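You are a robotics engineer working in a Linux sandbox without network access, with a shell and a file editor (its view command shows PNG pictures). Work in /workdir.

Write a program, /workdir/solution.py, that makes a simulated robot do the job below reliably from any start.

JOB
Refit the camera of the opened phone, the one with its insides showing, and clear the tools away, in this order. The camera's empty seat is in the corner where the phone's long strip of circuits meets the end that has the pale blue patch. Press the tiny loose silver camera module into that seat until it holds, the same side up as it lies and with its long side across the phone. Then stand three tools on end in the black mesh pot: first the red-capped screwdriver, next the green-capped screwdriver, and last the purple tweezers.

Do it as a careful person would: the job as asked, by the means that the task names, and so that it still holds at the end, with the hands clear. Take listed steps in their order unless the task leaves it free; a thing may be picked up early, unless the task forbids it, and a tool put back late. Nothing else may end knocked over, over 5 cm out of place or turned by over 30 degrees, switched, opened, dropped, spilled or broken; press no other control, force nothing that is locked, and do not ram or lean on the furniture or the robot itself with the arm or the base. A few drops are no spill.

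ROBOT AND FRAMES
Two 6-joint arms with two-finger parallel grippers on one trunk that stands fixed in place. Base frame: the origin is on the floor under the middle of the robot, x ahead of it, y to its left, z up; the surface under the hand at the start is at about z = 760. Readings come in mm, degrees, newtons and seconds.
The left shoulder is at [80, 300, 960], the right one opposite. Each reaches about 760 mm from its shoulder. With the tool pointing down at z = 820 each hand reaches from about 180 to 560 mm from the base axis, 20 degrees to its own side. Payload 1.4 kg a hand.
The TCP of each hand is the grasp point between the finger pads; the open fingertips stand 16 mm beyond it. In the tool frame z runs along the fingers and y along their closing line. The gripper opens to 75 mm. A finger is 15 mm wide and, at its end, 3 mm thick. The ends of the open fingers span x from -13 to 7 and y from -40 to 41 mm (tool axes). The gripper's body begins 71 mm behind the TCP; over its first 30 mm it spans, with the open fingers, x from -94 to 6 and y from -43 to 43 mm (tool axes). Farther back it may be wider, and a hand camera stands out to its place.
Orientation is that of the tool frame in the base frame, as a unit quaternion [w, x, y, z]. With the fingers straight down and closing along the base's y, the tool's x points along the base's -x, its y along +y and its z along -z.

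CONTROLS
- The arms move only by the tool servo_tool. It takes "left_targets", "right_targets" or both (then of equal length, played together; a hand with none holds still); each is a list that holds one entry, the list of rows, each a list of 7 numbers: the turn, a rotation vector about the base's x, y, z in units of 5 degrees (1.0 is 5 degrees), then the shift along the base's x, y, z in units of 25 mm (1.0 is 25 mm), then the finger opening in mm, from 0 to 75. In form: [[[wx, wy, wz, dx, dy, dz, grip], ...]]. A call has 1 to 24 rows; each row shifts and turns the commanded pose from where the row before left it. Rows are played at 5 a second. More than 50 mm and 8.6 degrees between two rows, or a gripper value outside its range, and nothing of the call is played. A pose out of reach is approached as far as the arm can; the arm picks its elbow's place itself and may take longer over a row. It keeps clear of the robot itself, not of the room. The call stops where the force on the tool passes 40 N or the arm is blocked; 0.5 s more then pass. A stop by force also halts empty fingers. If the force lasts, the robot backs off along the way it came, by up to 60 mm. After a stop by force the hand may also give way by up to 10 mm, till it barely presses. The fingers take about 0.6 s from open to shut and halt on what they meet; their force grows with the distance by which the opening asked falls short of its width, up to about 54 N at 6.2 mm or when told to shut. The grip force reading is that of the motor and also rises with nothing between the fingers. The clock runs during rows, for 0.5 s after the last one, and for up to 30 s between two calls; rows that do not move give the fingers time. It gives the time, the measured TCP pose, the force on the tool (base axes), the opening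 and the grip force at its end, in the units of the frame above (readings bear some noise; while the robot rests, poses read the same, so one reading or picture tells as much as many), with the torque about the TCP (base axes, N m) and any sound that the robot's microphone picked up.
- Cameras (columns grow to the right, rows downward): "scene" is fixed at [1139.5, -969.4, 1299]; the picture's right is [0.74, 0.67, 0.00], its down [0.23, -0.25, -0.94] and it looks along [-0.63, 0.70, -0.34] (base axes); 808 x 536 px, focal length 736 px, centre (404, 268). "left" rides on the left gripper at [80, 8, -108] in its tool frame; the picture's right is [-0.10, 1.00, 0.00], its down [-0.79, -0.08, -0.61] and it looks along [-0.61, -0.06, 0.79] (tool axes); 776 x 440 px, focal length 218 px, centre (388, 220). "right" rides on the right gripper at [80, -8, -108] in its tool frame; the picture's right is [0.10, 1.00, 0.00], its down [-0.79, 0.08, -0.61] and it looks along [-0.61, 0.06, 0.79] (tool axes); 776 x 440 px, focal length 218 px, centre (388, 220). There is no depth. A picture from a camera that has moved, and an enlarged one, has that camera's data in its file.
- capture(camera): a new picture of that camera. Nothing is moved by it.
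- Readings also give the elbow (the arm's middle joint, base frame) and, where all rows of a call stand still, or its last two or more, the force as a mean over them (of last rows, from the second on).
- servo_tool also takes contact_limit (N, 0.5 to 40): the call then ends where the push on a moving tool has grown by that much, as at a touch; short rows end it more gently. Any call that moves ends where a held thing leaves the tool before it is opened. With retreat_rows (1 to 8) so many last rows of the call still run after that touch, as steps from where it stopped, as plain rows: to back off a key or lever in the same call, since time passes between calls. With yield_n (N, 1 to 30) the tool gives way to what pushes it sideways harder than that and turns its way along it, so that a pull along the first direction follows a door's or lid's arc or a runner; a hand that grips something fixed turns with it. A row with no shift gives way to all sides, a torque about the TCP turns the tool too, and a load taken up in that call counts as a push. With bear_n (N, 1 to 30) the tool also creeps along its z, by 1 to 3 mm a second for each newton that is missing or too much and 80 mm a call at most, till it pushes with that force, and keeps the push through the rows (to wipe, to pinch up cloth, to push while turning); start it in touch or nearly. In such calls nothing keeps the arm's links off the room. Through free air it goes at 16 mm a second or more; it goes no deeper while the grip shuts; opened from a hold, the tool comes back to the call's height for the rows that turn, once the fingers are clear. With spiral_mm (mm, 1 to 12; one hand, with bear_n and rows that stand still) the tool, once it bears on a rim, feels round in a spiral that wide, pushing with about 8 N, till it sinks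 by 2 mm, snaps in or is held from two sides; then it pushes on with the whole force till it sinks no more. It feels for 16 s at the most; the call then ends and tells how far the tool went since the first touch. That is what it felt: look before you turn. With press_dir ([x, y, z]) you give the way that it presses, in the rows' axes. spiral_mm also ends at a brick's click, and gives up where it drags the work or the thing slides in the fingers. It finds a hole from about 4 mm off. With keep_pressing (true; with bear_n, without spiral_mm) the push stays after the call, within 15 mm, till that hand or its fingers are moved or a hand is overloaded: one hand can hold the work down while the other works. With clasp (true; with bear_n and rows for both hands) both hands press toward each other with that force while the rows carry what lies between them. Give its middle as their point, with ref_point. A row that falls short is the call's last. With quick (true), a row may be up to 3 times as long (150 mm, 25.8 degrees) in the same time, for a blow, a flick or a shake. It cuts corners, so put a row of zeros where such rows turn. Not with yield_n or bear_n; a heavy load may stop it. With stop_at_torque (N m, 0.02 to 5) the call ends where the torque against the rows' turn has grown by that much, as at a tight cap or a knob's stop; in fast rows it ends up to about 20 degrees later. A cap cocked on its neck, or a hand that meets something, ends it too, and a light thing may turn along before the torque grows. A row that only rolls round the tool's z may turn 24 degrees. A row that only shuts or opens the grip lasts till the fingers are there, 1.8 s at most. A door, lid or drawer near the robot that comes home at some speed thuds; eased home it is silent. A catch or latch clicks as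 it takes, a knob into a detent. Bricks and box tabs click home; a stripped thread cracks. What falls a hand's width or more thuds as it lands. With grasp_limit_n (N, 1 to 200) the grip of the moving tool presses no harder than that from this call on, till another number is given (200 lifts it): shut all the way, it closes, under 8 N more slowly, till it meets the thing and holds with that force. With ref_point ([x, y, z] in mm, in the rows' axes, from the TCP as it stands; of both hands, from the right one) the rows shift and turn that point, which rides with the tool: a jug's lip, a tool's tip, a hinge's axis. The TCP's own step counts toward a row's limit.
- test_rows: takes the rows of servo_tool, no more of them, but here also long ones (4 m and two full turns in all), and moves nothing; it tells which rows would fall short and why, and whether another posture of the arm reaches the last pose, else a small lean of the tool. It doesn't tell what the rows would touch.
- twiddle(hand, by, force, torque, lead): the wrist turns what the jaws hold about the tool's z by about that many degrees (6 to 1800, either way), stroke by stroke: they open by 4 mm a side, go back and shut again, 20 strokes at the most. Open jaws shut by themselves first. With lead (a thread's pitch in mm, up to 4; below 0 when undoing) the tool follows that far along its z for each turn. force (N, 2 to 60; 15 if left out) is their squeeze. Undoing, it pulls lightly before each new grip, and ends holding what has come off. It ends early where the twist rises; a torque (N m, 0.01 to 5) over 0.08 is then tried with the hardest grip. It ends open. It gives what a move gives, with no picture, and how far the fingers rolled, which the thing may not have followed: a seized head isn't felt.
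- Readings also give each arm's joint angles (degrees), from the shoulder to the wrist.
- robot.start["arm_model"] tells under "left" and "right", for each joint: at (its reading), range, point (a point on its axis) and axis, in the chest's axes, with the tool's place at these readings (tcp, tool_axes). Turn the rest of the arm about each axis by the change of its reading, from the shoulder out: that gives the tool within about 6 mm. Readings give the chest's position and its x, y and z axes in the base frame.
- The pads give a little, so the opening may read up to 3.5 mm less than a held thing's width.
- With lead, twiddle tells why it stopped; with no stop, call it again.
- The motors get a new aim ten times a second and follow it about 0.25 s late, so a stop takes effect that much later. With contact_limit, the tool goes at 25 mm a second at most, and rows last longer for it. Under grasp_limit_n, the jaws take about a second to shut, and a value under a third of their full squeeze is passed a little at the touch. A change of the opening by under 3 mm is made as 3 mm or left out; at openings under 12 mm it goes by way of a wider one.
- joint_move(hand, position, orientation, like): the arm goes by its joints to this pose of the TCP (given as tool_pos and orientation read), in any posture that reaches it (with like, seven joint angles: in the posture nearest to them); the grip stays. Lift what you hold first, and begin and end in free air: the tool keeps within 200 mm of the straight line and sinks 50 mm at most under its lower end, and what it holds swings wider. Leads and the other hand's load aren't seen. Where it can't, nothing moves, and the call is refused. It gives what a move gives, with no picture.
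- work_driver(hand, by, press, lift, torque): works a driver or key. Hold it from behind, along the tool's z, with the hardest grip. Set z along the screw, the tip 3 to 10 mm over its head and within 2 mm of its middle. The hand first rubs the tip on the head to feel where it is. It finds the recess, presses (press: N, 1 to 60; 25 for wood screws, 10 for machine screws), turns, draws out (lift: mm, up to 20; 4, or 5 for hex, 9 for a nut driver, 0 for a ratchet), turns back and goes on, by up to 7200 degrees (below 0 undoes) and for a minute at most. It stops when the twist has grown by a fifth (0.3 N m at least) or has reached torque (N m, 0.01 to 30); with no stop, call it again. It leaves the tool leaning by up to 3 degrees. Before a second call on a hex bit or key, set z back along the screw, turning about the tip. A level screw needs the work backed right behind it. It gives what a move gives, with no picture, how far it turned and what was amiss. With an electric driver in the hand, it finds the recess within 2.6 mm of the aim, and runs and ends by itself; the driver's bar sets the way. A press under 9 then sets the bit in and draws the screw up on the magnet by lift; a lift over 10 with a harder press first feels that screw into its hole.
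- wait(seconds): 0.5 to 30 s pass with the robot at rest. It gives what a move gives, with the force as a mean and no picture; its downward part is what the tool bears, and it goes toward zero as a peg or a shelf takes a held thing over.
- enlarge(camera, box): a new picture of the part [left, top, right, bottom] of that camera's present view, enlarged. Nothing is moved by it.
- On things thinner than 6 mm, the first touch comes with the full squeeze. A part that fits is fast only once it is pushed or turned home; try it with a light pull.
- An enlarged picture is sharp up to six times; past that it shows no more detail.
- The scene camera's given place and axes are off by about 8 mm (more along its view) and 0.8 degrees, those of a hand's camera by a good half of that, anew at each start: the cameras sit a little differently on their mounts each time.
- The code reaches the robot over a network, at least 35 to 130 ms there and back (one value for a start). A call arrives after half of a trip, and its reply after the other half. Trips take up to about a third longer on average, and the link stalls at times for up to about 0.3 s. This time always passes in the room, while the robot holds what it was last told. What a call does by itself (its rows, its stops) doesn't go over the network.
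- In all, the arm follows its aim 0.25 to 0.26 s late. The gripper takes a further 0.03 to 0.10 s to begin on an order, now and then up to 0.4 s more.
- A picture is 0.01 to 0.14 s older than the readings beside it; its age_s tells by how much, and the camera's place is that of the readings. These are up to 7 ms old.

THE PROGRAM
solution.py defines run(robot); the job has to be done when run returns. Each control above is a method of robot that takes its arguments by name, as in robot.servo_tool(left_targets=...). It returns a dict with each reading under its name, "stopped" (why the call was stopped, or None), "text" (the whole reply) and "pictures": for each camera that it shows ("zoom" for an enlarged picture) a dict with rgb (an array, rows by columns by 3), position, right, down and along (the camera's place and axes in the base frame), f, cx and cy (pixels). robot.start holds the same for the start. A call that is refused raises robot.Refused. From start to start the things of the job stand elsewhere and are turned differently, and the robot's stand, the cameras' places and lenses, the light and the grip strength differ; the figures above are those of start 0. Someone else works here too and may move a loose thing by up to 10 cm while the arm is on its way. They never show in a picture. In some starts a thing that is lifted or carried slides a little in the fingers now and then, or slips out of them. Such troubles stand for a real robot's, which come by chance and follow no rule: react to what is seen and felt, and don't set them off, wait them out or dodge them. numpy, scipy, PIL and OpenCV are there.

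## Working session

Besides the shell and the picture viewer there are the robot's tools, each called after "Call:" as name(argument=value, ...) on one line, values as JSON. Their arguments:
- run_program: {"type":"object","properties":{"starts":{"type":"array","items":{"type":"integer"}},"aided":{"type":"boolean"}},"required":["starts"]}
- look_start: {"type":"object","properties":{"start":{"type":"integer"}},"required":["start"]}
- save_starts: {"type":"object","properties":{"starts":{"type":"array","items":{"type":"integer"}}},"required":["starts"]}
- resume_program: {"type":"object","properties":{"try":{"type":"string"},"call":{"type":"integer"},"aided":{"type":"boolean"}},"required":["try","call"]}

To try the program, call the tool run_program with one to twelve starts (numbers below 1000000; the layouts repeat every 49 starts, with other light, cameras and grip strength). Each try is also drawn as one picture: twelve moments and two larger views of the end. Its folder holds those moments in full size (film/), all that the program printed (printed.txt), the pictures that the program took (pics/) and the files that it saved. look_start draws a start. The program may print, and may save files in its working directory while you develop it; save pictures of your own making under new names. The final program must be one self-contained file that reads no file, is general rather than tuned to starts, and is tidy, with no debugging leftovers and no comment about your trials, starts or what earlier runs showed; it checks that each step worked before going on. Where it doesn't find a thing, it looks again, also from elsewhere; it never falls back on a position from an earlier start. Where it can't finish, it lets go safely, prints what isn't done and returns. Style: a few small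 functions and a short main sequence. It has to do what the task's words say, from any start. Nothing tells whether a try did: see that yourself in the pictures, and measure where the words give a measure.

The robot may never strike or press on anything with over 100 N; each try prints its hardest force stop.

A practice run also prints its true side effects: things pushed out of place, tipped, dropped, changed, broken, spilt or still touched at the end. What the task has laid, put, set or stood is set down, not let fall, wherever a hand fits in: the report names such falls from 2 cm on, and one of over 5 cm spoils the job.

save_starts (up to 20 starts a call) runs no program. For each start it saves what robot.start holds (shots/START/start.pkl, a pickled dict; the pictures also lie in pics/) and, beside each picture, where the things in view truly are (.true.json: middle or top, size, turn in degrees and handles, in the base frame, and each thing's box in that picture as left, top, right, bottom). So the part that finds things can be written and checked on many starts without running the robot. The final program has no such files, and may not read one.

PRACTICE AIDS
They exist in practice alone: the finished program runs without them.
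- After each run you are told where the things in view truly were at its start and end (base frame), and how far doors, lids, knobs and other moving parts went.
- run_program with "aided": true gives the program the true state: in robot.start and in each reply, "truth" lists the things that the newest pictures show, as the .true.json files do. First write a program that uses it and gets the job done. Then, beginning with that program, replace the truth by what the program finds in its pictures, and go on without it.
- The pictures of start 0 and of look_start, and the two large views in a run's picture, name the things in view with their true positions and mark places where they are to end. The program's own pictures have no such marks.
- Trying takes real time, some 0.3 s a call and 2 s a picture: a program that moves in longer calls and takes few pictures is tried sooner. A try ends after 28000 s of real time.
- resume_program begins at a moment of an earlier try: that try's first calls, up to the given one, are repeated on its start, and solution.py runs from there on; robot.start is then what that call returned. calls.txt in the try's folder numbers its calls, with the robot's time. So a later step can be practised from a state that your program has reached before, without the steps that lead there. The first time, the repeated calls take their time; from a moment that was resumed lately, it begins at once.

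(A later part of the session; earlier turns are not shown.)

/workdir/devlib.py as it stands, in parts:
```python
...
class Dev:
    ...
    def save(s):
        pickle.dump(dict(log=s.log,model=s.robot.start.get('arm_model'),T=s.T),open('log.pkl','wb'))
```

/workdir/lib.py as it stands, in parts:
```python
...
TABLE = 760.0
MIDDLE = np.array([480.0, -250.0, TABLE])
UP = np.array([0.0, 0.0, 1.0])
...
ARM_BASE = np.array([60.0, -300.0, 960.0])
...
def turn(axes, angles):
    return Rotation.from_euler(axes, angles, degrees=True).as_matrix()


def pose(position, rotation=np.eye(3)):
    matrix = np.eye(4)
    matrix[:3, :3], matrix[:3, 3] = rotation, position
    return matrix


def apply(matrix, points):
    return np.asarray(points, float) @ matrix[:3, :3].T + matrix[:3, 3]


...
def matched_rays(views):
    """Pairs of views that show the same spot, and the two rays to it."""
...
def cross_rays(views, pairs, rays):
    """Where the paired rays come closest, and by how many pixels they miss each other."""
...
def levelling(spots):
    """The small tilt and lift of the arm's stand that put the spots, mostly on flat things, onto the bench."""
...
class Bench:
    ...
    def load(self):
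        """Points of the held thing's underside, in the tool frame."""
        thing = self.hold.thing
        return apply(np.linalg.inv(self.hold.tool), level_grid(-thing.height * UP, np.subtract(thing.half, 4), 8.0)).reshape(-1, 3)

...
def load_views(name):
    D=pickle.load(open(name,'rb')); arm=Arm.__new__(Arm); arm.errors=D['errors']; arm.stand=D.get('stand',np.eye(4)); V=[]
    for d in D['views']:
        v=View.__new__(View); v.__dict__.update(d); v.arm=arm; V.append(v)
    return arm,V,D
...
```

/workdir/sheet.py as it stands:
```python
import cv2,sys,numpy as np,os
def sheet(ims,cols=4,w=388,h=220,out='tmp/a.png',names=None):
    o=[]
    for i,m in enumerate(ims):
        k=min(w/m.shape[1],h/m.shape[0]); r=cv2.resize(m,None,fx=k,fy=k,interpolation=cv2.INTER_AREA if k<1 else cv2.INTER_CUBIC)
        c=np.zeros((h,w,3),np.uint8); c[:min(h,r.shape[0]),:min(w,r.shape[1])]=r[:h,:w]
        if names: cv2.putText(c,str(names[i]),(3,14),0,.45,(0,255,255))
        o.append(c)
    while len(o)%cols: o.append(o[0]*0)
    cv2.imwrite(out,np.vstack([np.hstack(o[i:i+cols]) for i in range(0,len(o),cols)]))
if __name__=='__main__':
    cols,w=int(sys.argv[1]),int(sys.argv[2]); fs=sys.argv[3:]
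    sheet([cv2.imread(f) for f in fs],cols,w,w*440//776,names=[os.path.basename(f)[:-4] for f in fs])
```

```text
truly, at the start (base frame, mm): opened phone middle [357.0, -100.0, 763.0], turned 179.0 degrees; red-capped screwdriver middle [378.0, -267.0, 766.0], turned 87.0 degrees; pen pot middle [516.0, -180.0, 809.0], turned -86.0 degrees; green-capped screwdriver middle [382.0, -310.0, 766.0], turned 87.0 degrees; purple tweezers middle [503.0, -313.0, 766.0], turned 39.0 degrees; green swivel cap middle [443.0, -302.0, 770.0], turned to -2.9 degrees (shut 0.0, open 360.0); red swivel cap middle [439.0, -259.0, 770.0], turned to -2.9 degrees (shut 0.0, open 360.0); steel pry card middle [363.0, -310.0, 760.0], turned -138.0 degrees; steel tweezers leg middle [448.0, -329.0, 763.0], turned to -0.0 degrees (shut 0.0, open 1.0); steel tweezers middle [443.0, -325.0, 763.0], turned -154.0 degrees; purple tweezers leg middle [499.0, -313.0, 766.0], turned to -0.0 degrees (shut 0.0, open 1.0); heating plate switch middle [363.0, -418.0, 780.0], turned to -11.0 degrees (shut -11.0, open 11.0); tape roll middle [516.0, -370.0, 770.0], turned -160.0 degrees; camera module middle [440.0, -170.0, 761.0], turned -82.0 degrees; bubble wrap middle [532.0, -366.0, 761.0], its own corners [[483.0, -314.0, 761.0], [477.0, -410.0, 761.0], [581.0, -418.0, 761.0], [587.0, -322.0, 761.0]], 100% lying open; opened phone side key middle [396.0, -138.0, 764.0], slid to -0.0 (shut 0.0, open 1.0)
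truly, at the end (base frame, mm): opened phone middle [357.0, -100.0, 763.0], turned 179.0 degrees; red-capped screwdriver middle [524.0, -166.0, 818.0], turned 94.0 degrees; pen pot middle [517.0, -180.0, 809.0], turned -86.0 degrees; green-capped screwdriver middle [524.0, -180.0, 815.0], turned 149.0 degrees; purple tweezers middle [515.0, -176.0, 817.0], turned -151.0 degrees; steel pry card middle [363.0, -310.0, 760.0], turned -138.0 degrees; steel tweezers leg middle [448.0, -329.0, 763.0], turned to -0.0 degrees (shut 0.0, open 1.0); steel tweezers middle [443.0, -325.0, 763.0], turned -154.0 degrees; purple tweezers leg middle [516.0, -178.0, 820.0], turned to -0.0 degrees (shut 0.0, open 1.0); heating plate switch middle [363.0, -418.0, 780.0], turned to -11.0 degrees (shut -11.0, open 11.0); red swivel cap middle [533.0, -143.0, 876.0], turned to -25.9 degrees (shut 0.0, open 360.0); tape roll middle [518.0, -373.0, 770.0], turned -160.0 degrees; opened phone side key middle [396.0, -138.0, 764.0], slid to -0.0 (shut 0.0, open 1.0); bubble wrap middle [532.0, -366.0, 761.0], its own corners [[484.0, -314.0, 761.0], [477.0, -410.0, 761.0], [580.0, -418.0, 761.0], [587.0, -322.0, 761.0]], 100% lying open; white phone middle [406.0, 79.0, 765.0], turned -85.0 degrees; yellowed phone case middle [406.0, 79.0, 765.0], turned -85.0 degrees
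truly, parts that move: green swivel cap turns from 0 (shut) to 360 (open) degrees: -2.9 at the start, -13.1 to 29.2 on the way, -13.1 at the end; red swivel cap turns from 0 (shut) to 360 (open) degrees: -2.9 at the start, -28.4 to -2.9 on the way, -25.9 at the end; steel tweezers leg turns from 0 (shut) to 1 (open) degrees: -0 at the start, -0 to -0 on the way, -0 at the end; purple tweezers leg turns from 0 (shut) to 1 (open) degrees: -0 at the start, -0 to 1.1 on the way, -0 at the end; heating plate switch turns from -11 (shut) to 11 (open) degrees: -11 at the start, -11 to -11 on the way, -11 at the end; opened phone side key slides from 0 (shut) to 1 (open) mm: -0 at the start, -0 to -0 on the way, -0 at the end; heating plate dial turns from 0 (shut) to 240 (open) degrees: 0 at the start, 0 to 0 on the way, 0 at the end; cracked black phone side key slides from 0 (shut) to 1 (open) mm: -0 at the start, -0 to -0 on the way, -0 at the end
the fingers missed the camera module
the purple tweezers is not where it should be
The job is done.

start 248: the program ran to its end; ended at 392 s after 294 calls; force stops 0; side effects: none; picture: runs/031_start248/film.png
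truly, at the start (base frame, mm): opened phone middle [477.0, -140.0, 763.0], turned 21.0 degrees; red-capped screwdriver middle [528.0, -267.0, 766.0], turned 87.0 degrees; pen pot middle [666.0, -122.0, 809.0], turned 70.0 degrees; green-capped screwdriver middle [532.0, -310.0, 766.0], turned 87.0 degrees; purple tweezers middle [653.0, -313.0, 766.0], turned 39.0 degrees; steel pry card middle [513.0, -310.0, 760.0], turned -138.0 degrees; heating plate switch middle [513.0, -418.0, 780.0], turned to -11.0 degrees (shut -11.0, open 11.0); opened phone side key middle [426.0, -119.0, 764.0], slid to -0.0 (shut 0.0, open 1.0); green swivel cap middle [593.0, -302.0, 770.0], turned to -2.9 degrees (shut 0.0, open 360.0); red swivel cap middle [589.0, -259.0, 770.0], turned to -2.9 degrees (shut 0.0, open 360.0); steel tweezers leg middle [598.0, -329.0, 763.0], turned to -0.0 degrees (shut 0.0, open 1.0); steel tweezers middle [593.0, -325.0, 763.0], turned -154.0 degrees; camera module middle [590.0, -170.0, 761.0], turned -82.0 degrees; purple tweezers leg middle [649.0, -313.0, 766.0], turned to -0.0 degrees (shut 0.0, open 1.0); heating plate dial middle [514.0, -541.0, 788.0], turned to 0.0 degrees (shut 0.0, open 240.0); used phone battery middle [450.0, -555.0, 762.0], turned -94.0 degrees
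truly, at the end (base frame, mm): opened phone middle [477.0, -140.0, 763.0], turned 21.0 degrees; red-capped screwdriver middle [528.0, -267.0, 766.0], turned 87.0 degrees; pen pot middle [666.0, -122.0, 809.0], turned 70.0 degrees; green-capped screwdriver middle [532.0, -310.0, 766.0], turned 87.0 degrees; purple tweezers middle [653.0, -313.0, 766.0], turned 39.0 degrees; steel pry card middle [513.0, -310.0, 760.0], turned -138.0 degrees; white phone middle [556.0, 79.0, 765.0], turned -85.0 degrees; yellowed phone case middle [556.0, 79.0, 765.0], turned -85.0 degrees; opened phone side key middle [426.0, -119.0, 764.0], slid to -0.0 (shut 0.0, open 1.0); heating plate switch middle [513.0, -418.0, 780.0], turned to -11.0 degrees (shut -11.0, open 11.0); red swivel cap middle [589.0, -259.0, 770.0], turned to -2.9 degrees (shut 0.0, open 360.0); green swivel cap middle [593.0, -302.0, 770.0], turned to -2.9 degrees (shut 0.0, open 360.0); steel tweezers leg middle [598.0, -329.0, 763.0], turned to -0.0 degrees (shut 0.0, open 1.0); steel tweezers middle [593.0, -325.0, 763.0], turned -154.0 degrees; camera module middle [590.0, -170.0, 761.0], turned -82.0 degrees; purple tweezers leg middle [649.0, -313.0, 766.0], turned to -0.0 degrees (shut 0.0, open 1.0)
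truly, parts that move: heating plate switch turns from -11 (shut) to 11 (open) degrees: -11 at the start, -11 to -11 on the way, -11 at the end; opened phone side key slides from 0 (shut) to 1 (open) mm: -0 at the start, -0 to -0 on the way, -0 at the end; green swivel cap turns from 0 (shut) to 360 (open) degrees: -2.9 at the start, -2.9 to -2.9 on the way, -2.9 at the end; red swivel cap turns from 0 (shut) to 360 (open) degrees: -2.9 at the start, -2.9 to -2.9 on the way, -2.9 at the end; steel tweezers leg turns from 0 (shut) to 1 (open) degrees: -0 at the start, -0 to -0 on the way, -0 at the end; purple tweezers leg turns from 0 (shut) to 1 (open) degrees: -0 at the start, -0 to -0 on the way, -0 at the end; heating plate dial turns from 0 (shut) to 240 (open) degrees: 0 at the start, 0 to 0 on the way, 0 at the end; white phone side key slides from 0 (shut) to 1 (open) mm: -0 at the start, -0 to -0 on the way, -0 at the end
the pot is not to be seen
the pot is not to be seen
the pot is not to be seen
the pot is not to be seen
the pot is not to be seen
the pot is not to be seen
the pot is not to be seen
the pot is not to be seen
the pot is not to be seen
the pot is not to be seen
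the pot is not to be seen
the pot is not to be seen
the pot is not to be seen
the phone is not to be seen
Not done: refit the camera; stand the red-capped screwdriver in the pot; stand the green-capped screwdriver in the pot; stand the purple tweezers in the pot

start 267: the program ran to its end; ended at 589 s after 426 calls; force stops 0; side effects: none; picture: runs/031_start267/film.png
truly, at the start (base frame, mm): opened phone middle [356.0, -114.0, 763.0], turned -176.0 degrees; red-capped screwdriver middle [428.0, -267.0, 766.0], turned 87.0 degrees; pen pot middle [567.0, -146.0, 809.0], turned -166.0 degrees; green-capped screwdriver middle [432.0, -310.0, 766.0], turned 87.0 degrees; purple tweezers middle [553.0, -313.0, 766.0], turned 39.0 degrees; steel pry card middle [413.0, -310.0, 760.0], turned -138.0 degrees; green swivel cap middle [493.0, -302.0, 770.0], turned to -2.9 degrees (shut 0.0, open 360.0); red swivel cap middle [489.0, -259.0, 770.0], turned to -2.9 degrees (shut 0.0, open 360.0); heating plate switch middle [413.0, -418.0, 780.0], turned to -11.0 degrees (shut -11.0, open 11.0); steel tweezers leg middle [498.0, -329.0, 763.0], turned to -0.0 degrees (shut 0.0, open 1.0); steel tweezers middle [493.0, -325.0, 763.0], turned -154.0 degrees; opened phone side key middle [399.0, -149.0, 764.0], slid to -0.0 (shut 0.0, open 1.0); purple tweezers leg middle [549.0, -313.0, 766.0], turned to -0.0 degrees (shut 0.0, open 1.0); camera module middle [490.0, -170.0, 761.0], turned -82.0 degrees; tape roll middle [566.0, -370.0, 770.0], turned -160.0 degrees; bubble wrap middle [582.0, -366.0, 761.0], its own corners [[533.0, -314.0, 761.0], [527.0, -410.0, 761.0], [631.0, -418.0, 761.0], [637.0, -322.0, 761.0]], 100% lying open
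truly, at the end (base frame, mm): opened phone middle [356.0, -114.0, 763.0], turned -176.0 degrees; red-capped screwdriver middle [555.0, -142.0, 813.0], turned 163.0 degrees; pen pot middle [551.0, -142.0, 809.0], turned -166.0 degrees; green-capped screwdriver middle [545.0, -156.0, 813.0], turned 7.0 degrees; purple tweezers middle [550.0, -146.0, 818.0], turned 163.0 degrees; steel pry card middle [413.0, -311.0, 760.0], turned -138.0 degrees; heating plate switch middle [413.0, -418.0, 780.0], turned to -11.0 degrees (shut -11.0, open 11.0); steel tweezers leg middle [498.0, -329.0, 763.0], turned to -0.0 degrees (shut 0.0, open 1.0); steel tweezers middle [493.0, -325.0, 763.0], turned -153.0 degrees; camera module middle [426.0, -127.0, 763.0], turned -176.0 degrees; green swivel cap middle [577.0, -168.0, 866.0], turned to -8.3 degrees (shut 0.0, open 360.0); white phone middle [456.0, 79.0, 765.0], turned -85.0 degrees; yellowed phone case middle [456.0, 79.0, 765.0], turned -85.0 degrees; purple tweezers leg middle [552.0, -149.0, 819.0], turned to -0.0 degrees (shut 0.0, open 1.0); tape roll middle [566.0, -370.0, 770.0], turned -160.0 degrees; red swivel cap middle [561.0, -108.0, 864.0], turned to 19.0 degrees (shut 0.0, open 360.0)
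truly, parts that move: green swivel cap turns from 0 (shut) to 360 (open) degrees: -2.9 at the start, -8.3 to 16.7 on the way, -8.3 at the end; red swivel cap turns from 0 (shut) to 360 (open) degrees: -2.9 at the start, -14.1 to 40.7 on the way, 19 at the end; heating plate switch turns from -11 (shut) to 11 (open) degrees: -11 at the start, -11 to -11 on the way, -11 at the end; steel tweezers leg turns from 0 (shut) to 1 (open) degrees: -0 at the start, -0 to -0 on the way, -0 at the end; opened phone side key slides from 0 (shut) to 1 (open) mm: -0 at the start, -0 to -0 on the way, -0 at the end; purple tweezers leg turns from 0 (shut) to 1 (open) degrees: -0 at the start, -0 to 1.1 on the way, -0 at the end; heating plate dial turns from 0 (shut) to 240 (open) degrees: 0 at the start, 0 to 0 on the way, 0 at the end; white phone side key slides from 0 (shut) to 1 (open) mm: -0 at the start, -0 to -0 on the way, -0 at the end
The job is done.

start 287: the program ran to its end; ended at 492 s after 367 calls; force stops 0; side effects: none; picture: runs/031_start287/film.png
truly, at the start (base frame, mm): opened phone middle [399.0, -140.0, 763.0], turned -92.0 degrees; red-capped screwdriver middle [428.0, -267.0, 766.0], turned 87.0 degrees; pen pot middle [599.0, -186.0, 809.0], turned 32.0 degrees; green-capped screwdriver middle [432.0, -310.0, 766.0], turned 87.0 degrees; purple tweezers middle [553.0, -313.0, 766.0], turned 39.0 degrees; steel pry card middle [413.0, -310.0, 760.0], turned -138.0 degrees; green swivel cap middle [493.0, -302.0, 770.0], turned to -2.9 degrees (shut 0.0, open 360.0); red swivel cap middle [489.0, -259.0, 770.0], turned to -2.9 degrees (shut 0.0, open 360.0); heating plate switch middle [413.0, -418.0, 780.0], turned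 to -11.0 degrees (shut -11.0, open 11.0); steel tweezers leg middle [498.0, -329.0, 763.0], turned to -0.0 degrees (shut 0.0, open 1.0); steel tweezers middle [493.0, -325.0, 763.0], turned -154.0 degrees; purple tweezers leg middle [549.0, -313.0, 766.0], turned to -0.0 degrees (shut 0.0, open 1.0); camera module middle [490.0, -170.0, 761.0], turned -82.0 degrees; tape roll middle [566.0, -370.0, 770.0], turned -160.0 degrees; bubble wrap middle [582.0, -366.0, 761.0], its own corners [[533.0, -314.0, 761.0], [527.0, -410.0, 761.0], [631.0, -418.0, 761.0], [637.0, -322.0, 761.0]], 100% lying open; screen heating plate middle [511.0, -494.0, 771.0], turned -93.0 degrees
truly, at the end (base frame, mm): opened phone middle [399.0, -140.0, 763.0], turned -92.0 degrees; red-capped screwdriver middle [610.0, -167.0, 821.0], turned 19.0 degrees; pen pot middle [600.0, -186.0, 809.0], turned 32.0 degrees; green-capped screwdriver middle [613.0, -196.0, 819.0], turned 23.0 degrees; purple tweezers middle [600.0, -184.0, 816.0], turned -151.0 degrees; steel pry card middle [413.0, -310.0, 760.0], turned -138.0 degrees; heating plate switch middle [413.0, -418.0, 780.0], turned to -11.0 degrees (shut -11.0, open 11.0); steel tweezers leg middle [498.0, -329.0, 763.0], turned to -0.0 degrees (shut 0.0, open 1.0); steel tweezers middle [493.0, -325.0, 763.0], turned -154.0 degrees; white phone middle [456.0, 79.0, 765.0], turned -85.0 degrees; yellowed phone case middle [456.0, 79.0, 765.0], turned -85.0 degrees; tape roll middle [566.0, -370.0, 770.0], turned -160.0 degrees; green swivel cap middle [631.0, -209.0, 877.0], turned to 0.0 degrees (shut 0.0, open 360.0); purple tweezers leg middle [603.0, -186.0, 818.0], turned to -0.0 degrees (shut 0.0, open 1.0); bubble wrap middle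 [582.0, -366.0, 761.0], its own corners [[533.0, -314.0, 761.0], [527.0, -410.0, 761.0], [631.0, -418.0, 761.0], [637.0, -322.0, 761.0]], 100% lying open; red swivel cap middle [618.0, -151.0, 880.0], turned to 1.3 degrees (shut 0.0, open 360.0)
truly, parts that move: green swivel cap turns from 0 (shut) to 360 (open) degrees: -2.9 at the start, -2.9 to 2.1 on the way, 0 at the end; red swivel cap turns from 0 (shut) to 360 (open) degrees: -2.9 at the start, -2.9 to 1.4 on the way, 1.3 at the end; heating plate switch turns from -11 (shut) to 11 (open) degrees: -11 at the start, -11 to -11 on the way, -11 at the end; steel tweezers leg turns from 0 (shut) to 1 (open) degrees: -0 at the start, -0 to -0 on the way, -0 at the end; purple tweezers leg turns from 0 (shut) to 1 (open) degrees: -0 at the start, -0 to 1.1 on the way, -0 at the end; heating plate dial turns from 0 (shut) to 240 (open) degrees: 0 at the start, 0 to 0 on the way, 0 at the end; cracked black phone side key slides from 0 (shut) to 1 (open) mm: -0 at the start, -0 to -0 on the way, -0 at the end; white phone side key slides from 0 (shut) to 1 (open) mm: -0 at the start, -0 to -0 on the way, -0 at the end
The job is done.

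start 290: the program ran to its end; ended at 518 s after 393 calls; force stops 0; side effects: none; picture: runs/031_start290/film.png
truly, at the start (base frame, mm): opened phone middle [431.0, -103.0, 763.0], turned -7.0 degrees; red-capped screwdriver middle [428.0, -267.0, 766.0], turned 87.0 degrees; pen pot middle [585.0, -161.0, 809.0], turned 127.0 degrees; green-capped screwdriver middle [432.0, -310.0, 766.0], turned 87.0 degrees; purple tweezers middle [553.0, -313.0, 766.0], turned 39.0 degrees; steel pry card middle [413.0, -310.0, 760.0], turned -138.0 degrees; green swivel cap middle [493.0, -302.0, 770.0], turned to -2.9 degrees (shut 0.0, open 360.0); red swivel cap middle [489.0, -259.0, 770.0], turned to -2.9 degrees (shut 0.0, open 360.0); heating plate switch middle [413.0, -418.0, 780.0], turned to -11.0 degrees (shut -11.0, open 11.0); steel tweezers leg middle [498.0, -329.0, 763.0], turned to -0.0 degrees (shut 0.0, open 1.0); steel tweezers middle [493.0, -325.0, 763.0], turned -154.0 degrees; purple tweezers leg middle [549.0, -313.0, 766.0], turned to -0.0 degrees (shut 0.0, open 1.0); camera module middle [490.0, -170.0, 761.0], turned -82.0 degrees; tape roll middle [566.0, -370.0, 770.0], turned -160.0 degrees; bubble wrap middle [582.0, -366.0, 761.0], its own corners [[533.0, -314.0, 761.0], [527.0, -410.0, 761.0], [631.0, -418.0, 761.0], [637.0, -322.0, 761.0]], 100% lying open; screen heating plate middle [511.0, -494.0, 771.0], turned -93.0 degrees
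truly, at the end (base frame, mm): opened phone middle [433.0, -103.0, 763.0], turned -8.0 degrees; red-capped screwdriver middle [635.0, -112.0, 813.0], turned -66.0 degrees; pen pot middle [629.0, -111.0, 809.0], turned 126.0 degrees; green-capped screwdriver middle [630.0, -122.0, 813.0], turned 14.0 degrees; purple tweezers middle [627.0, -112.0, 818.0], turned -172.0 degrees; steel pry card middle [413.0, -310.0, 760.0], turned -138.0 degrees; heating plate switch middle [413.0, -418.0, 780.0], turned to -11.0 degrees (shut -11.0, open 11.0); steel tweezers leg middle [498.0, -329.0, 763.0], turned to -0.0 degrees (shut 0.0, open 1.0); steel tweezers middle [493.0, -325.0, 763.0], turned -154.0 degrees; tape roll middle [566.0, -370.0, 770.0], turned -160.0 degrees; white phone middle [456.0, 79.0, 765.0], turned -85.0 degrees; yellowed phone case middle [456.0, 79.0, 765.0], turned -85.0 degrees; bubble wrap middle [582.0, -366.0, 761.0], its own corners [[533.0, -314.0, 761.0], [527.0, -410.0, 761.0], [631.0, -418.0, 761.0], [637.0, -322.0, 761.0]], 100% lying open; screen heating plate middle [511.0, -494.0, 771.0], turned -93.0 degrees; heating plate dial middle [414.0, -541.0, 788.0], turned to 0.0 degrees (shut 0.0, open 240.0); lid middle [580.0, 73.0, 852.0], turned 14.0 degrees
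truly, parts that move: green swivel cap turns from 0 (shut) to 360 (open) degrees: -2.9 at the start, -17.6 to 12.5 on the way, 12.5 at the end; red swivel cap turns from 0 (shut) to 360 (open) degrees: -2.9 at the start, -2.9 to 59.3 on the way, 1 at the end; heating plate switch turns from -11 (shut) to 11 (open) degrees: -11 at the start, -11 to -11 on the way, -11 at the end; steel tweezers leg turns from 0 (shut) to 1 (open) degrees: -0 at the start, -0 to -0 on the way, -0 at the end; purple tweezers leg turns from 0 (shut) to 1 (open) degrees: -0 at the start, -0 to 1.1 on the way, -0 at the end; heating plate dial turns from 0 (shut) to 240 (open) degrees: 0 at the start, 0 to 0 on the way, 0 at the end; cracked black phone side key slides from 0 (shut) to 1 (open) mm: -0 at the start, -0 to -0 on the way, -0 at the end; opened phone side key slides from 0 (shut) to 1 (open) mm: -0 at the start, -0 to -0 on the way, -0 at the end
The job is done.

start 249: the program ran to its end; ended at 535 s after 377 calls; force stops 0; side effects: none; picture: runs/031_start249/film.png
truly, at the start (base frame, mm): opened phone middle [360.0, -139.0, 763.0], turned 34.0 degrees; red-capped screwdriver middle [428.0, -267.0, 766.0], turned 87.0 degrees; pen pot middle [566.0, -195.0, 809.0], turned -149.0 degrees; green-capped screwdriver middle [432.0, -310.0, 766.0], turned 87.0 degrees; purple tweezers middle [409.0, -369.0, 764.0], turned -176.0 degrees; steel pry card middle [413.0, -310.0, 760.0], turned -138.0 degrees; purple tweezers leg middle [412.0, -372.0, 764.0], turned to -0.0 degrees (shut 0.0, open 1.0); green swivel cap middle [493.0, -302.0, 770.0], turned to -2.9 degrees (shut 0.0, open 360.0); red swivel cap middle [489.0, -259.0, 770.0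], turned to -2.9 degrees (shut 0.0, open 360.0); heating plate switch middle [413.0, -418.0, 780.0], turned to -11.0 degrees (shut -11.0, open 11.0); steel tweezers leg middle [498.0, -329.0, 763.0], turned to -0.0 degrees (shut 0.0, open 1.0); steel tweezers middle [493.0, -325.0, 763.0], turned -154.0 degrees; camera module middle [490.0, -170.0, 761.0], turned -82.0 degrees; tape roll middle [566.0, -370.0, 770.0], turned -160.0 degrees; bubble wrap middle [582.0, -366.0, 761.0], its own corners [[533.0, -314.0, 761.0], [527.0, -410.0, 761.0], [630.0, -418.0, 761.0], [637.0, -322.0, 761.0]], 100% lying open; screen heating plate middle [511.0, -494.0, 771.0], turned -93.0 degrees
truly, at the end (base frame, mm): opened phone middle [360.0, -139.0, 763.0], turned 35.0 degrees; red-capped screwdriver middle [574.0, -179.0, 819.0], turned -64.0 degrees; pen pot middle [567.0, -195.0, 809.0], turned -149.0 degrees; green-capped screwdriver middle [578.0, -196.0, 816.0], turned -42.0 degrees; purple tweezers middle [567.0, -192.0, 816.0], turned -153.0 degrees; steel pry card middle [413.0, -310.0, 760.0], turned -138.0 degrees; heating plate switch middle [413.0, -418.0, 780.0], turned to -11.0 degrees (shut -11.0, open 11.0); steel tweezers leg middle [498.0, -329.0, 763.0], turned to -0.0 degrees (shut 0.0, open 1.0); steel tweezers middle [493.0, -325.0, 763.0], turned -155.0 degrees; purple tweezers leg middle [569.0, -194.0, 818.0], turned to -0.0 degrees (shut 0.0, open 1.0); red swivel cap middle [581.0, -158.0, 877.0], turned to 16.3 degrees (shut 0.0, open 360.0); camera module middle [293.0, -163.0, 763.0], turned -145.0 degrees; green swivel cap middle [606.0, -193.0, 871.0], turned to -43.1 degrees (shut 0.0, open 360.0); white phone middle [456.0, 79.0, 765.0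], turned -85.0 degrees; yellowed phone case middle [456.0, 79.0, 765.0], turned -85.0 degrees; tape roll middle [566.0, -370.0, 770.0], turned -160.0 degrees
truly, parts that move: purple tweezers leg turns from 0 (shut) to 1 (open) degrees: -0 at the start, -0 to -0 on the way, -0 at the end; green swivel cap turns from 0 (shut) to 360 (open) degrees: -2.9 at the start, -43.1 to 0.9 on the way, -43.1 at the end; red swivel cap turns from 0 (shut) to 360 (open) degrees: -2.9 at the start, -3 to 16.3 on the way, 16.3 at the end; heating plate switch turns from -11 (shut) to 11 (open) degrees: -11 at the start, -11 to -11 on the way, -11 at the end; steel tweezers leg turns from 0 (shut) to 1 (open) degrees: -0 at the start, -0 to -0 on the way, -0 at the end; heating plate dial turns from 0 (shut) to 240 (open) degrees: 0 at the start, 0 to 0 on the way, 0 at the end; cracked black phone side key slides from 0 (shut) to 1 (open) mm: -0 at the start, -0 to -0 on the way, -0 at the end; white phone side key slides from 0 (shut) to 1 (open) mm: -0 at the start, -0 to -0 on the way, -0 at the end
the purple tweezers is not where it should be
The job is done.
```

```bash
cd /workdir && cp -r src tmp/src_v6; grep -v "^[0-9]* dump" runs/031_start248/log.txt | cut -c1-170 | head -40; ls runs/031_start248 | head -30; cat mos.py
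```

```text
92 find pot [449.18 -93.43 766.  ] yaw -16.4 0.65
92 TROUBLE the pot is not to be seen [] [ 327.82 -359.79  934.49] yaw 158.7 0.0
116 find pot [368.24 -17.36 766.  ] yaw -13.5 0.55
116 TROUBLE the pot is not to be seen [] [ 356.66 -360.95  931.78] yaw 179.0 0.0
139 find pot [469.29 -92.62 766.  ] yaw 40.2 0.68
139 TROUBLE the pot is not to be seen [] [ 340.47 -352.01  931.05] yaw 159.9 0.0
159    still moving [ 0.07 -0.    0.08 -0.24  0.14  0.01]
160 find pot [367.05 -20.97 766.  ] yaw -0.7 0.55
160 TROUBLE the pot is not to be seen [] [ 515.31 -175.94  943.44] yaw -177.3 0.0
181 find pot [367.5  -14.65 766.  ] yaw -16.3 0.58
181 TROUBLE the pot is not to be seen [] [ 347.07 -362.95  933.92] yaw -169.5 0.0
195    still moving [ 0.04 -0.09  0.18 -0.28  0.18 -0.03]
201    still moving [ 0.07  0.02  0.   -0.17  0.24 -0.04]
202 find pot [368.01 -18.07 766.  ] yaw -17.7 0.57
202 TROUBLE the pot is not to be seen [] [ 547.23 -156.6   944.01] yaw 176.2 0.0
214    still moving [ 0.03 -0.08  0.11 -0.3  -0.06 -0.24]
226 find pot [467.68 -95.91 766.  ] yaw 14.8 0.62
226 TROUBLE the pot is not to be seen [] [ 527.46 -156.03  943.43] yaw 176.1 0.0
248 find pot [368.43 -11.66 766.  ] yaw -9.4 0.59
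248 TROUBLE the pot is not to be seen [] [ 344.4  -346.91  931.81] yaw 173.7 0.0
264    still moving [ 0.12  0.14 -0.05  0.29  0.16  0.22]
268    still moving [ 0.1   0.05 -0.04  0.09  0.23 -0.05]
274 find pot [367.73 -20.87 766.  ] yaw -21.3 0.58
274 TROUBLE the pot is not to be seen [] [ 352.81 -351.18  934.94] yaw 165.0 0.0
293 find pot [367.38 -21.97 766.  ] yaw -21.2 0.6
293 TROUBLE the pot is not to be seen [] [ 516.35 -166.48  944.15] yaw -174.9 0.0
315    still moving [-0.06 -0.14  0.05 -0.23 -0.12 -0.12]
316 find pot [470.38 -91.44 766.  ] yaw 40.8 0.64
316 TROUBLE the pot is not to be seen [] [ 366.13 -368.52  934.73] yaw 163.5 0.0
340 find pot [367.58 -20.11 766.  ] yaw -17.7 0.59
340 TROUBLE the pot is not to be seen [] [ 351.2  -358.72  931.92] yaw 158.0 0.0
358    still moving [-0.01  0.05  0.26 -0.14  0.22 -0.4 ]
365 find pot [367.86 -19.74 766.  ] yaw -10.1 0.6
365 TROUBLE the pot is not to be seen [] [ 354.59 -376.55  934.68] yaw 157.3 0.0
385 find pot [471.96 -83.42 766.  ] yaw 24.9 0.74
385    in pot red-capped screwdriver 0 
385    in pot green-capped screwdriver 0 
385    in pot purple tweezers 0 
385 foot seen 1.0
385 find phone [328.26 -30.51 763.  ] yaw -4.4 0.41
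calls.txt
film
film.png
log.txt
pics
printed.txt
solution.py
v001_survey.pkl
v002_over.pkl
v003_over.pkl
v004_over.pkl
v005_over.pkl
v006_over.pkl
v007_over.pkl
v008_over.pkl
v009_over.pkl
v010_over.pkl
v011_over.pkl
v012_over.pkl
v013_over.pkl
v014_over.pkl
v015_over.pkl
v016_scene.pkl
# python mos.py RUN n1,n2,.. [x0 x1 y0 y1 scale cols] : top-down mosaics of overview dumps -> tmp/a.png
import sys,glob
from lib import *
from sheet import sheet
a=sys.argv; x0,x1,y0,y1,sc,cols=map(float,a[3:9]) if len(a)>3 else (280,720,-470,-30,1,3)
ims=[];names=[]
for r in a[1].split(','):
  run=glob.glob('runs/%s'%r)[0]
  fs=sorted(glob.glob(run+'/v*_over.pkl'))
  for i in a[2].split(','):
    f=fs[int(i)]; arm,V,D=load_views(f)
    m=mosaic(V,level_grid([(x0+x1)/2,(y0+y1)/2,764],[(x1-x0)/2,(y1-y0)/2],1/sc))
    ims.append(np.nan_to_num(m).astype(np.uint8)[::-1,::-1,::-1].copy()); names.append(r.split('start')[1]+' '+f[-13:-9])
sheet(ims,int(cols),ims[0].shape[1],ims[0].shape[0],names=names)
```

View /workdir/runs/031_start248/film.png

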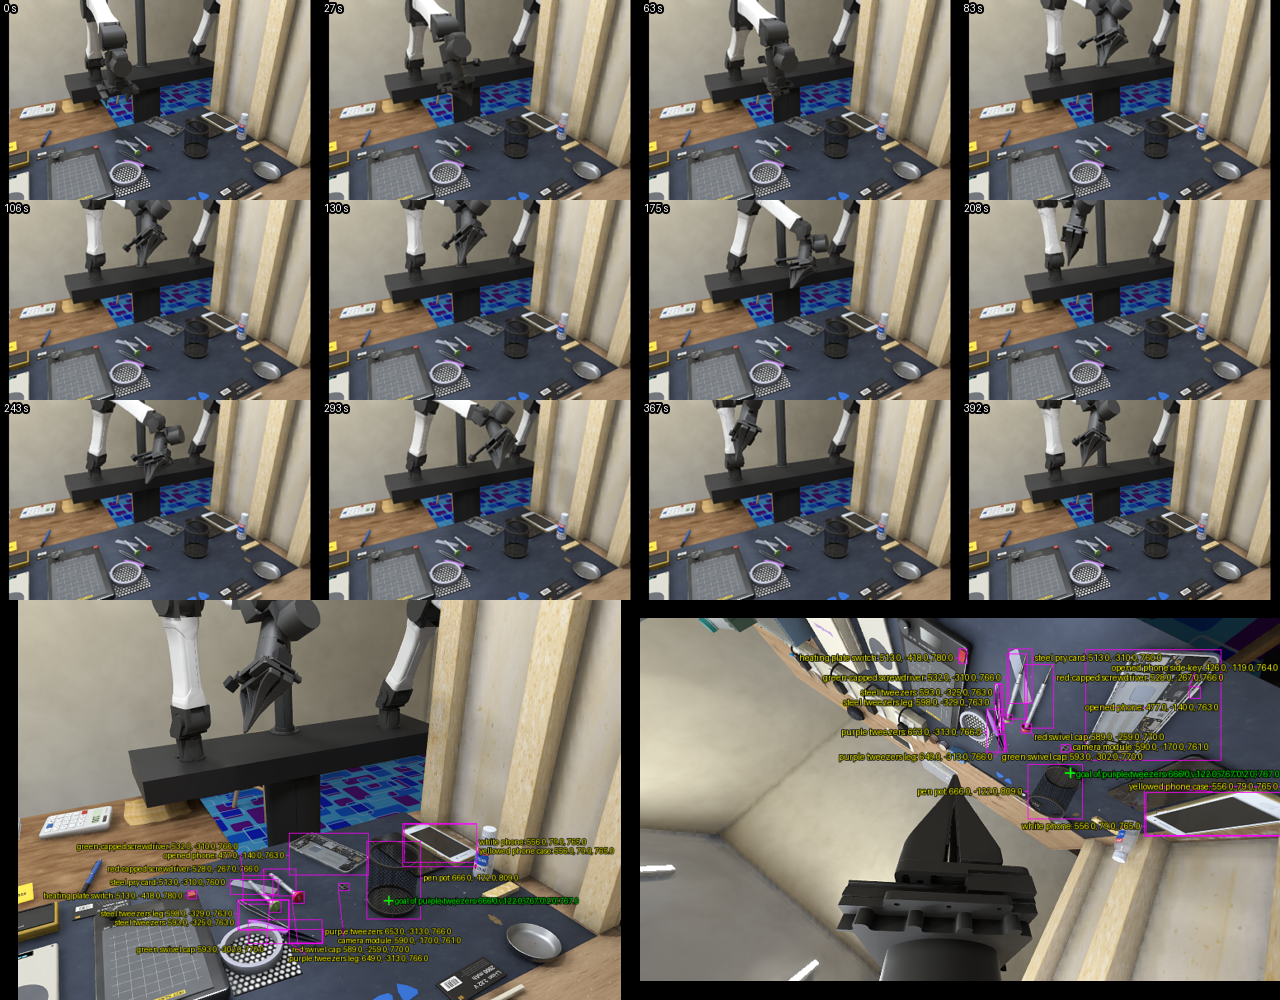

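```bash
cd /workdir && cat > t_cal3.py <<'E'
from lib import *
import glob
for f in sorted(glob.glob(sys.argv[1]+'/v001_survey.pkl')):
    arm,V,D=load_views(f)
    print(f.split('/')[1],D['errors'],'stand',Rotation.from_matrix(D['stand'][:3,:3]).as_rotvec(degrees=True),apply(D['stand'],MIDDLE)-MIDDLE)
E
python t_cal3.py 'runs/031*'
```

```text
031_start245 [ 0.61  0.52 -0.69 -0.72 -1.58 -3.99  5.13  0.42  0.03 -0.12 -0.06  0.25] stand [-0.04 -2.05 -0.  ] [ 6.9  -0.13 11.77]
031_start248 [-0.47  0.44  2.93 -2.31  2.16  4.91  4.21 -0.1   0.06 -0.06 -0.04  0.3 ] stand [29.97 34.43 -9.54] [-161.46   95.77  -38.91]
031_start249 [ 0.35  0.13  1.85  0.22 -0.8   3.83  1.12  3.4  -0.12 -0.06 -0.12  0.33] stand [ 0.04 -1.68  0.  ] [5.68 0.15 6.57]
031_start255 [ 0.14  0.4   0.46  1.12 -6.28  1.12  0.47  5.88  0.22 -0.03 -0.06  0.39] stand [-0.01 -1.78 -0.  ] [ 6.01 -0.03  8.16]
031_start260 [-0.36  0.73  1.79 -0.32 -1.96  0.28  2.58  9.67  0.02 -0.01 -0.51  0.68] stand [ 1.13 -1.87  0.02] [6.27 3.94 4.92]
031_start267 [ 0.31 -0.63 -2.67  0.06  0.17 -0.21 -0.53  1.68  0.01 -0.25 -0.02 -0.09] stand [-0.28 -0.86 -0.  ] [ 2.96 -0.96  5.84]
031_start268 [ 0.37  0.3  -0.38 -2.62  1.62  0.52 -0.41  5.73 -0.07 -0.04 -0.04  0.57] stand [-0.18 -1.63 -0.  ] [ 5.54 -0.61 10.9 ]
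031_start273 [ 0.06  0.3   1.35 -0.04 -1.25  3.02  0.14  1.13  0.53 -0.03 -0.05 -0.01] stand [ 0.54 -1.48  0.01] [5.02 1.9  3.04]
031_start284 [ 0.55  0.74  3.74  0.61  0.73 -3.22 -2.93 -1.29 -0.57 -0.5   0.    0.3 ] stand [-0.55 -2.13 -0.01] [ 7.18 -1.93  7.85]
031_start287 [ 0.36 -0.06 -0.17 -0.75 -3.72 -4.96 -0.04 -3.07  0.27  0.25  0.04 -0.  ] stand [ 0.14 -1.81  0.  ] [6.1  0.5  7.03]
031_start289 [ 0.47  0.87  0.9   1.86 -1.3   0.46 -0.51 -5.65 -0.2   0.04  0.01  0.26] stand [-0.29 -1.74 -0.  ] [ 5.89 -1.03 10.03]
031_start290 [-1.41  1.03  2.53 -0.13  2.27 -2.6  -0.39  5.26 -0.65 -0.22 -0.02  1.43] stand [ 0.28 -1.2   0.  ] [4.09 0.97 3.59]
```

```bash
cd /workdir && cat > t_lev.py <<'E'
from lib import *
arm,V,D=load_views('runs/031_start248/v001_survey.pkl'); arm.stand=np.eye(4); e=arm.errors.copy(); arm.errors=e*0
pairs,rays=matched_rays(V); arm.errors=e
spots,miss=cross_rays(V,pairs,rays); s=spots[np.abs(miss)<.5]
print(len(spots),len(s)); print(np.percentile(s,[0,1,5,25,50,75,95,99,100],axis=0))
print(np.histogram(s[:,2],bins=[-1e9,0,400,700,740,750,760,770,780,800,900,1e9]))
def stand(x): return pose(ARM_BASE + x[2] * UP, turn("xy", x[:2])) @ pose(-ARM_BASE)
x=np.zeros(3)
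for loss in ("soft_l1", "cauchy"):
    x = least_squares(lambda x: apply(stand(x), s)[:, 2] - TABLE - 2.7, x, loss=loss, f_scale=2.0).x; print(x)
E
python t_lev.py
```

```text
1394 1278
[[-369.21 -520.55  -70.03]
 [-124.95 -416.43   -6.16]
 [ 204.63 -379.65   13.14]
 [ 392.92 -284.96  749.97]
 [ 446.95 -137.39  761.16]
 [ 524.49 -106.96  763.41]
 [ 667.65  255.39  768.67]
 [ 698.56  681.1   776.11]
 [ 715.83  827.8   789.4 ]]
(array([ 24, 135,   0,  46, 115, 203, 707,  40,   8,   0,   0]), array([-1.0e+09,  0.0e+00,  4.0e+02,  7.0e+02,  7.4e+02,  7.5e+02,  7.6e+02,  7.7e+02,  7.8e+02,  8.0e+02,  9.0e+02,  1.0e+09]))
[ 31.06  34.58 120.66]
[ 30.96  35.3  122.77]
```

```bash
cd /workdir && cat > t_lev.py <<'E'
from lib import *
import glob,os
out=[]
for f in sorted(glob.glob('runs/*/v001_survey.pkl')):
    c='tmp/spots_%s.npy'%f.split('/')[1]
    if not os.path.exists(c):
        arm,V,D=load_views(f); arm.stand=np.eye(4); e=arm.errors.copy(); arm.errors=e*0
        pairs,rays=matched_rays(V); arm.errors=e
        spots,miss=cross_rays(V,pairs,rays); np.save(c,np.c_[spots,miss])
    a=np.load(c); s=a[np.abs(a[:,3])<.5,:3]; k=np.abs(s[:,2]-TABLE)<40
    S0,S1=levelling(s),levelling(s[k])
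    r=apply(S1,s[k])[:,2]-TABLE-2.7
    d=(apply(S1,[[350,-250,760],[600,-250,760],[480,-100,760],[480,-400,760]])-apply(S0,[[350,-250,760],[600,-250,760],[480,-100,760],[480,-400,760]]))[:,2]
    out.append([len(a),len(s)/len(a),(~k).sum(),np.abs(d).max(),(np.abs(r)<3).mean(),np.degrees(Rotation.from_matrix(S1[:3,:3]).magnitude())])
    if out[-1][3]>.3 or out[-1][4]<.55 or out[-1][2]>40: print(f.split('/')[1],np.array(out[-1]))
print(len(out)); print(np.percentile(out,[0,5,50,95,100],axis=0))
E
time python t_lev.py
```

```text
017_start50 [1153.      0.9    84.      0.03    0.73    1.59]
017_start52 [1283.      0.86   85.      0.01    0.68    1.05]
018_start50 [1156.      0.93   52.      0.01    0.74    1.48]
018_start52 [1277.      0.85   62.      0.      0.71    0.82]
019_start130 [1302.      0.88   51.      0.03    0.7     1.51]
019_start52 [1324.      0.88   73.      0.01    0.71    1.11]
022_start202 [1188.      0.86   44.     15.18    0.51    0.38]
022_start204 [1174.      0.89   66.      0.01    0.76    0.82]
023_start204 [1112.      0.84   49.      0.01    0.64    2.01]
024_start213 [1546.      0.89   43.      0.01    0.72    1.29]
026_start232 [1267.      0.92   50.      0.01    0.7     1.14]
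031_start245 [1292.      0.9    68.      0.01    0.62    2.05]
031_start248 [1394.      0.92  159.    111.63    0.61    1.05]
72
[[ 763.      0.8     0.      0.      0.51    0.38]
 [ 934.8     0.84    0.      0.      0.6     0.67]
 [1280.5     0.89   11.      0.      0.72    1.38]
 [1937.15    0.94   70.25    0.02    0.82    2.2 ]
 [2229.      0.97  159.    111.63    0.89    2.98]]
real	2m12.659s
user	2m49.537s
sys	0m11.865s
```

```bash
cd /workdir && cat > t_lev2.py <<'E'
from lib import *
import matplotlib; matplotlib.use('Agg'); import matplotlib.pyplot as plt
fig,ax=plt.subplots(2,3,figsize=(14,7))
for row,n in enumerate(['022_start202','031_start248']):
    a=np.load('tmp/spots_%s.npy'%n); s=a[np.abs(a[:,3])<.5,:3]; k=np.abs(s[:,2]-TABLE)<40
    for S in (levelling(s),levelling(s[k])):
        r=apply(S,s[k])[:,2]-TABLE-2.7; print(n,Rotation.from_matrix(S[:3,:3]).as_rotvec(degrees=True),(np.abs(r)<3).mean(),np.log1p((r/2)**2).sum())
    p=apply(S,s[k]); ax[row,0].scatter(p[:,0],p[:,2],s=3); ax[row,1].scatter(p[:,1],p[:,2],s=3); ax[row,2].scatter(p[:,1],p[:,0],c=p[:,2],s=4,cmap='jet')
plt.savefig('tmp/a.png',dpi=80)
E
python t_lev2.py
```

```text
Traceback (most recent call last):
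  File "/workdir/t_lev2.py", line 2, in <module>
    import matplotlib; matplotlib.use('Agg'); import matplotlib.pyplot as plt
    ^^^^^^^^^^^^^^^^^
ModuleNotFoundError: No module named 'matplotlib'
```

```bash
cd /workdir && cat > t_lev2.py <<'E'
from lib import *
im=np.full((800,1200,3),255,np.uint8)
for row,n in enumerate(['022_start202','031_start248']):
    a=np.load('tmp/spots_%s.npy'%n); s=a[np.abs(a[:,3])<.5,:3]; k=np.abs(s[:,2]-TABLE)<40
    for S in (levelling(s),levelling(s[k])):
        r=apply(S,s[k])[:,2]-TABLE-2.7; print(n,Rotation.from_matrix(S[:3,:3]).as_rotvec(degrees=True),(np.abs(r)<3).mean(),np.log1p((r/2)**2).sum())
    p=apply(S,s[k])
    for x,y,z in p:
        cv2.circle(im,(int(x-200),int(row*400+200-(z-760)*5)),1,(0,0,0),-1); cv2.circle(im,(int(y+1130),int(row*400+200-(z-760)*5)),1,(200,0,0),-1)
    cv2.line(im,(0,row*400+200),(1200,row*400+200),(0,0,255))
cv2.imwrite('tmp/a.png',im)
E
python t_lev2.py
```

```text
022_start202 [-2.34  3.79  0.08] 0.4707692307692308 1649.7865721515564
022_start202 [-0.06 -0.37 -0.  ] 0.5087179487179487 1605.8393900819717
031_start248 [29.97 34.43 -9.54] 0.06344950848972297 6219.690538454356
031_start248 [-0.14 -1.04 -0.  ] 0.610366398570152 1656.8582793690814
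```

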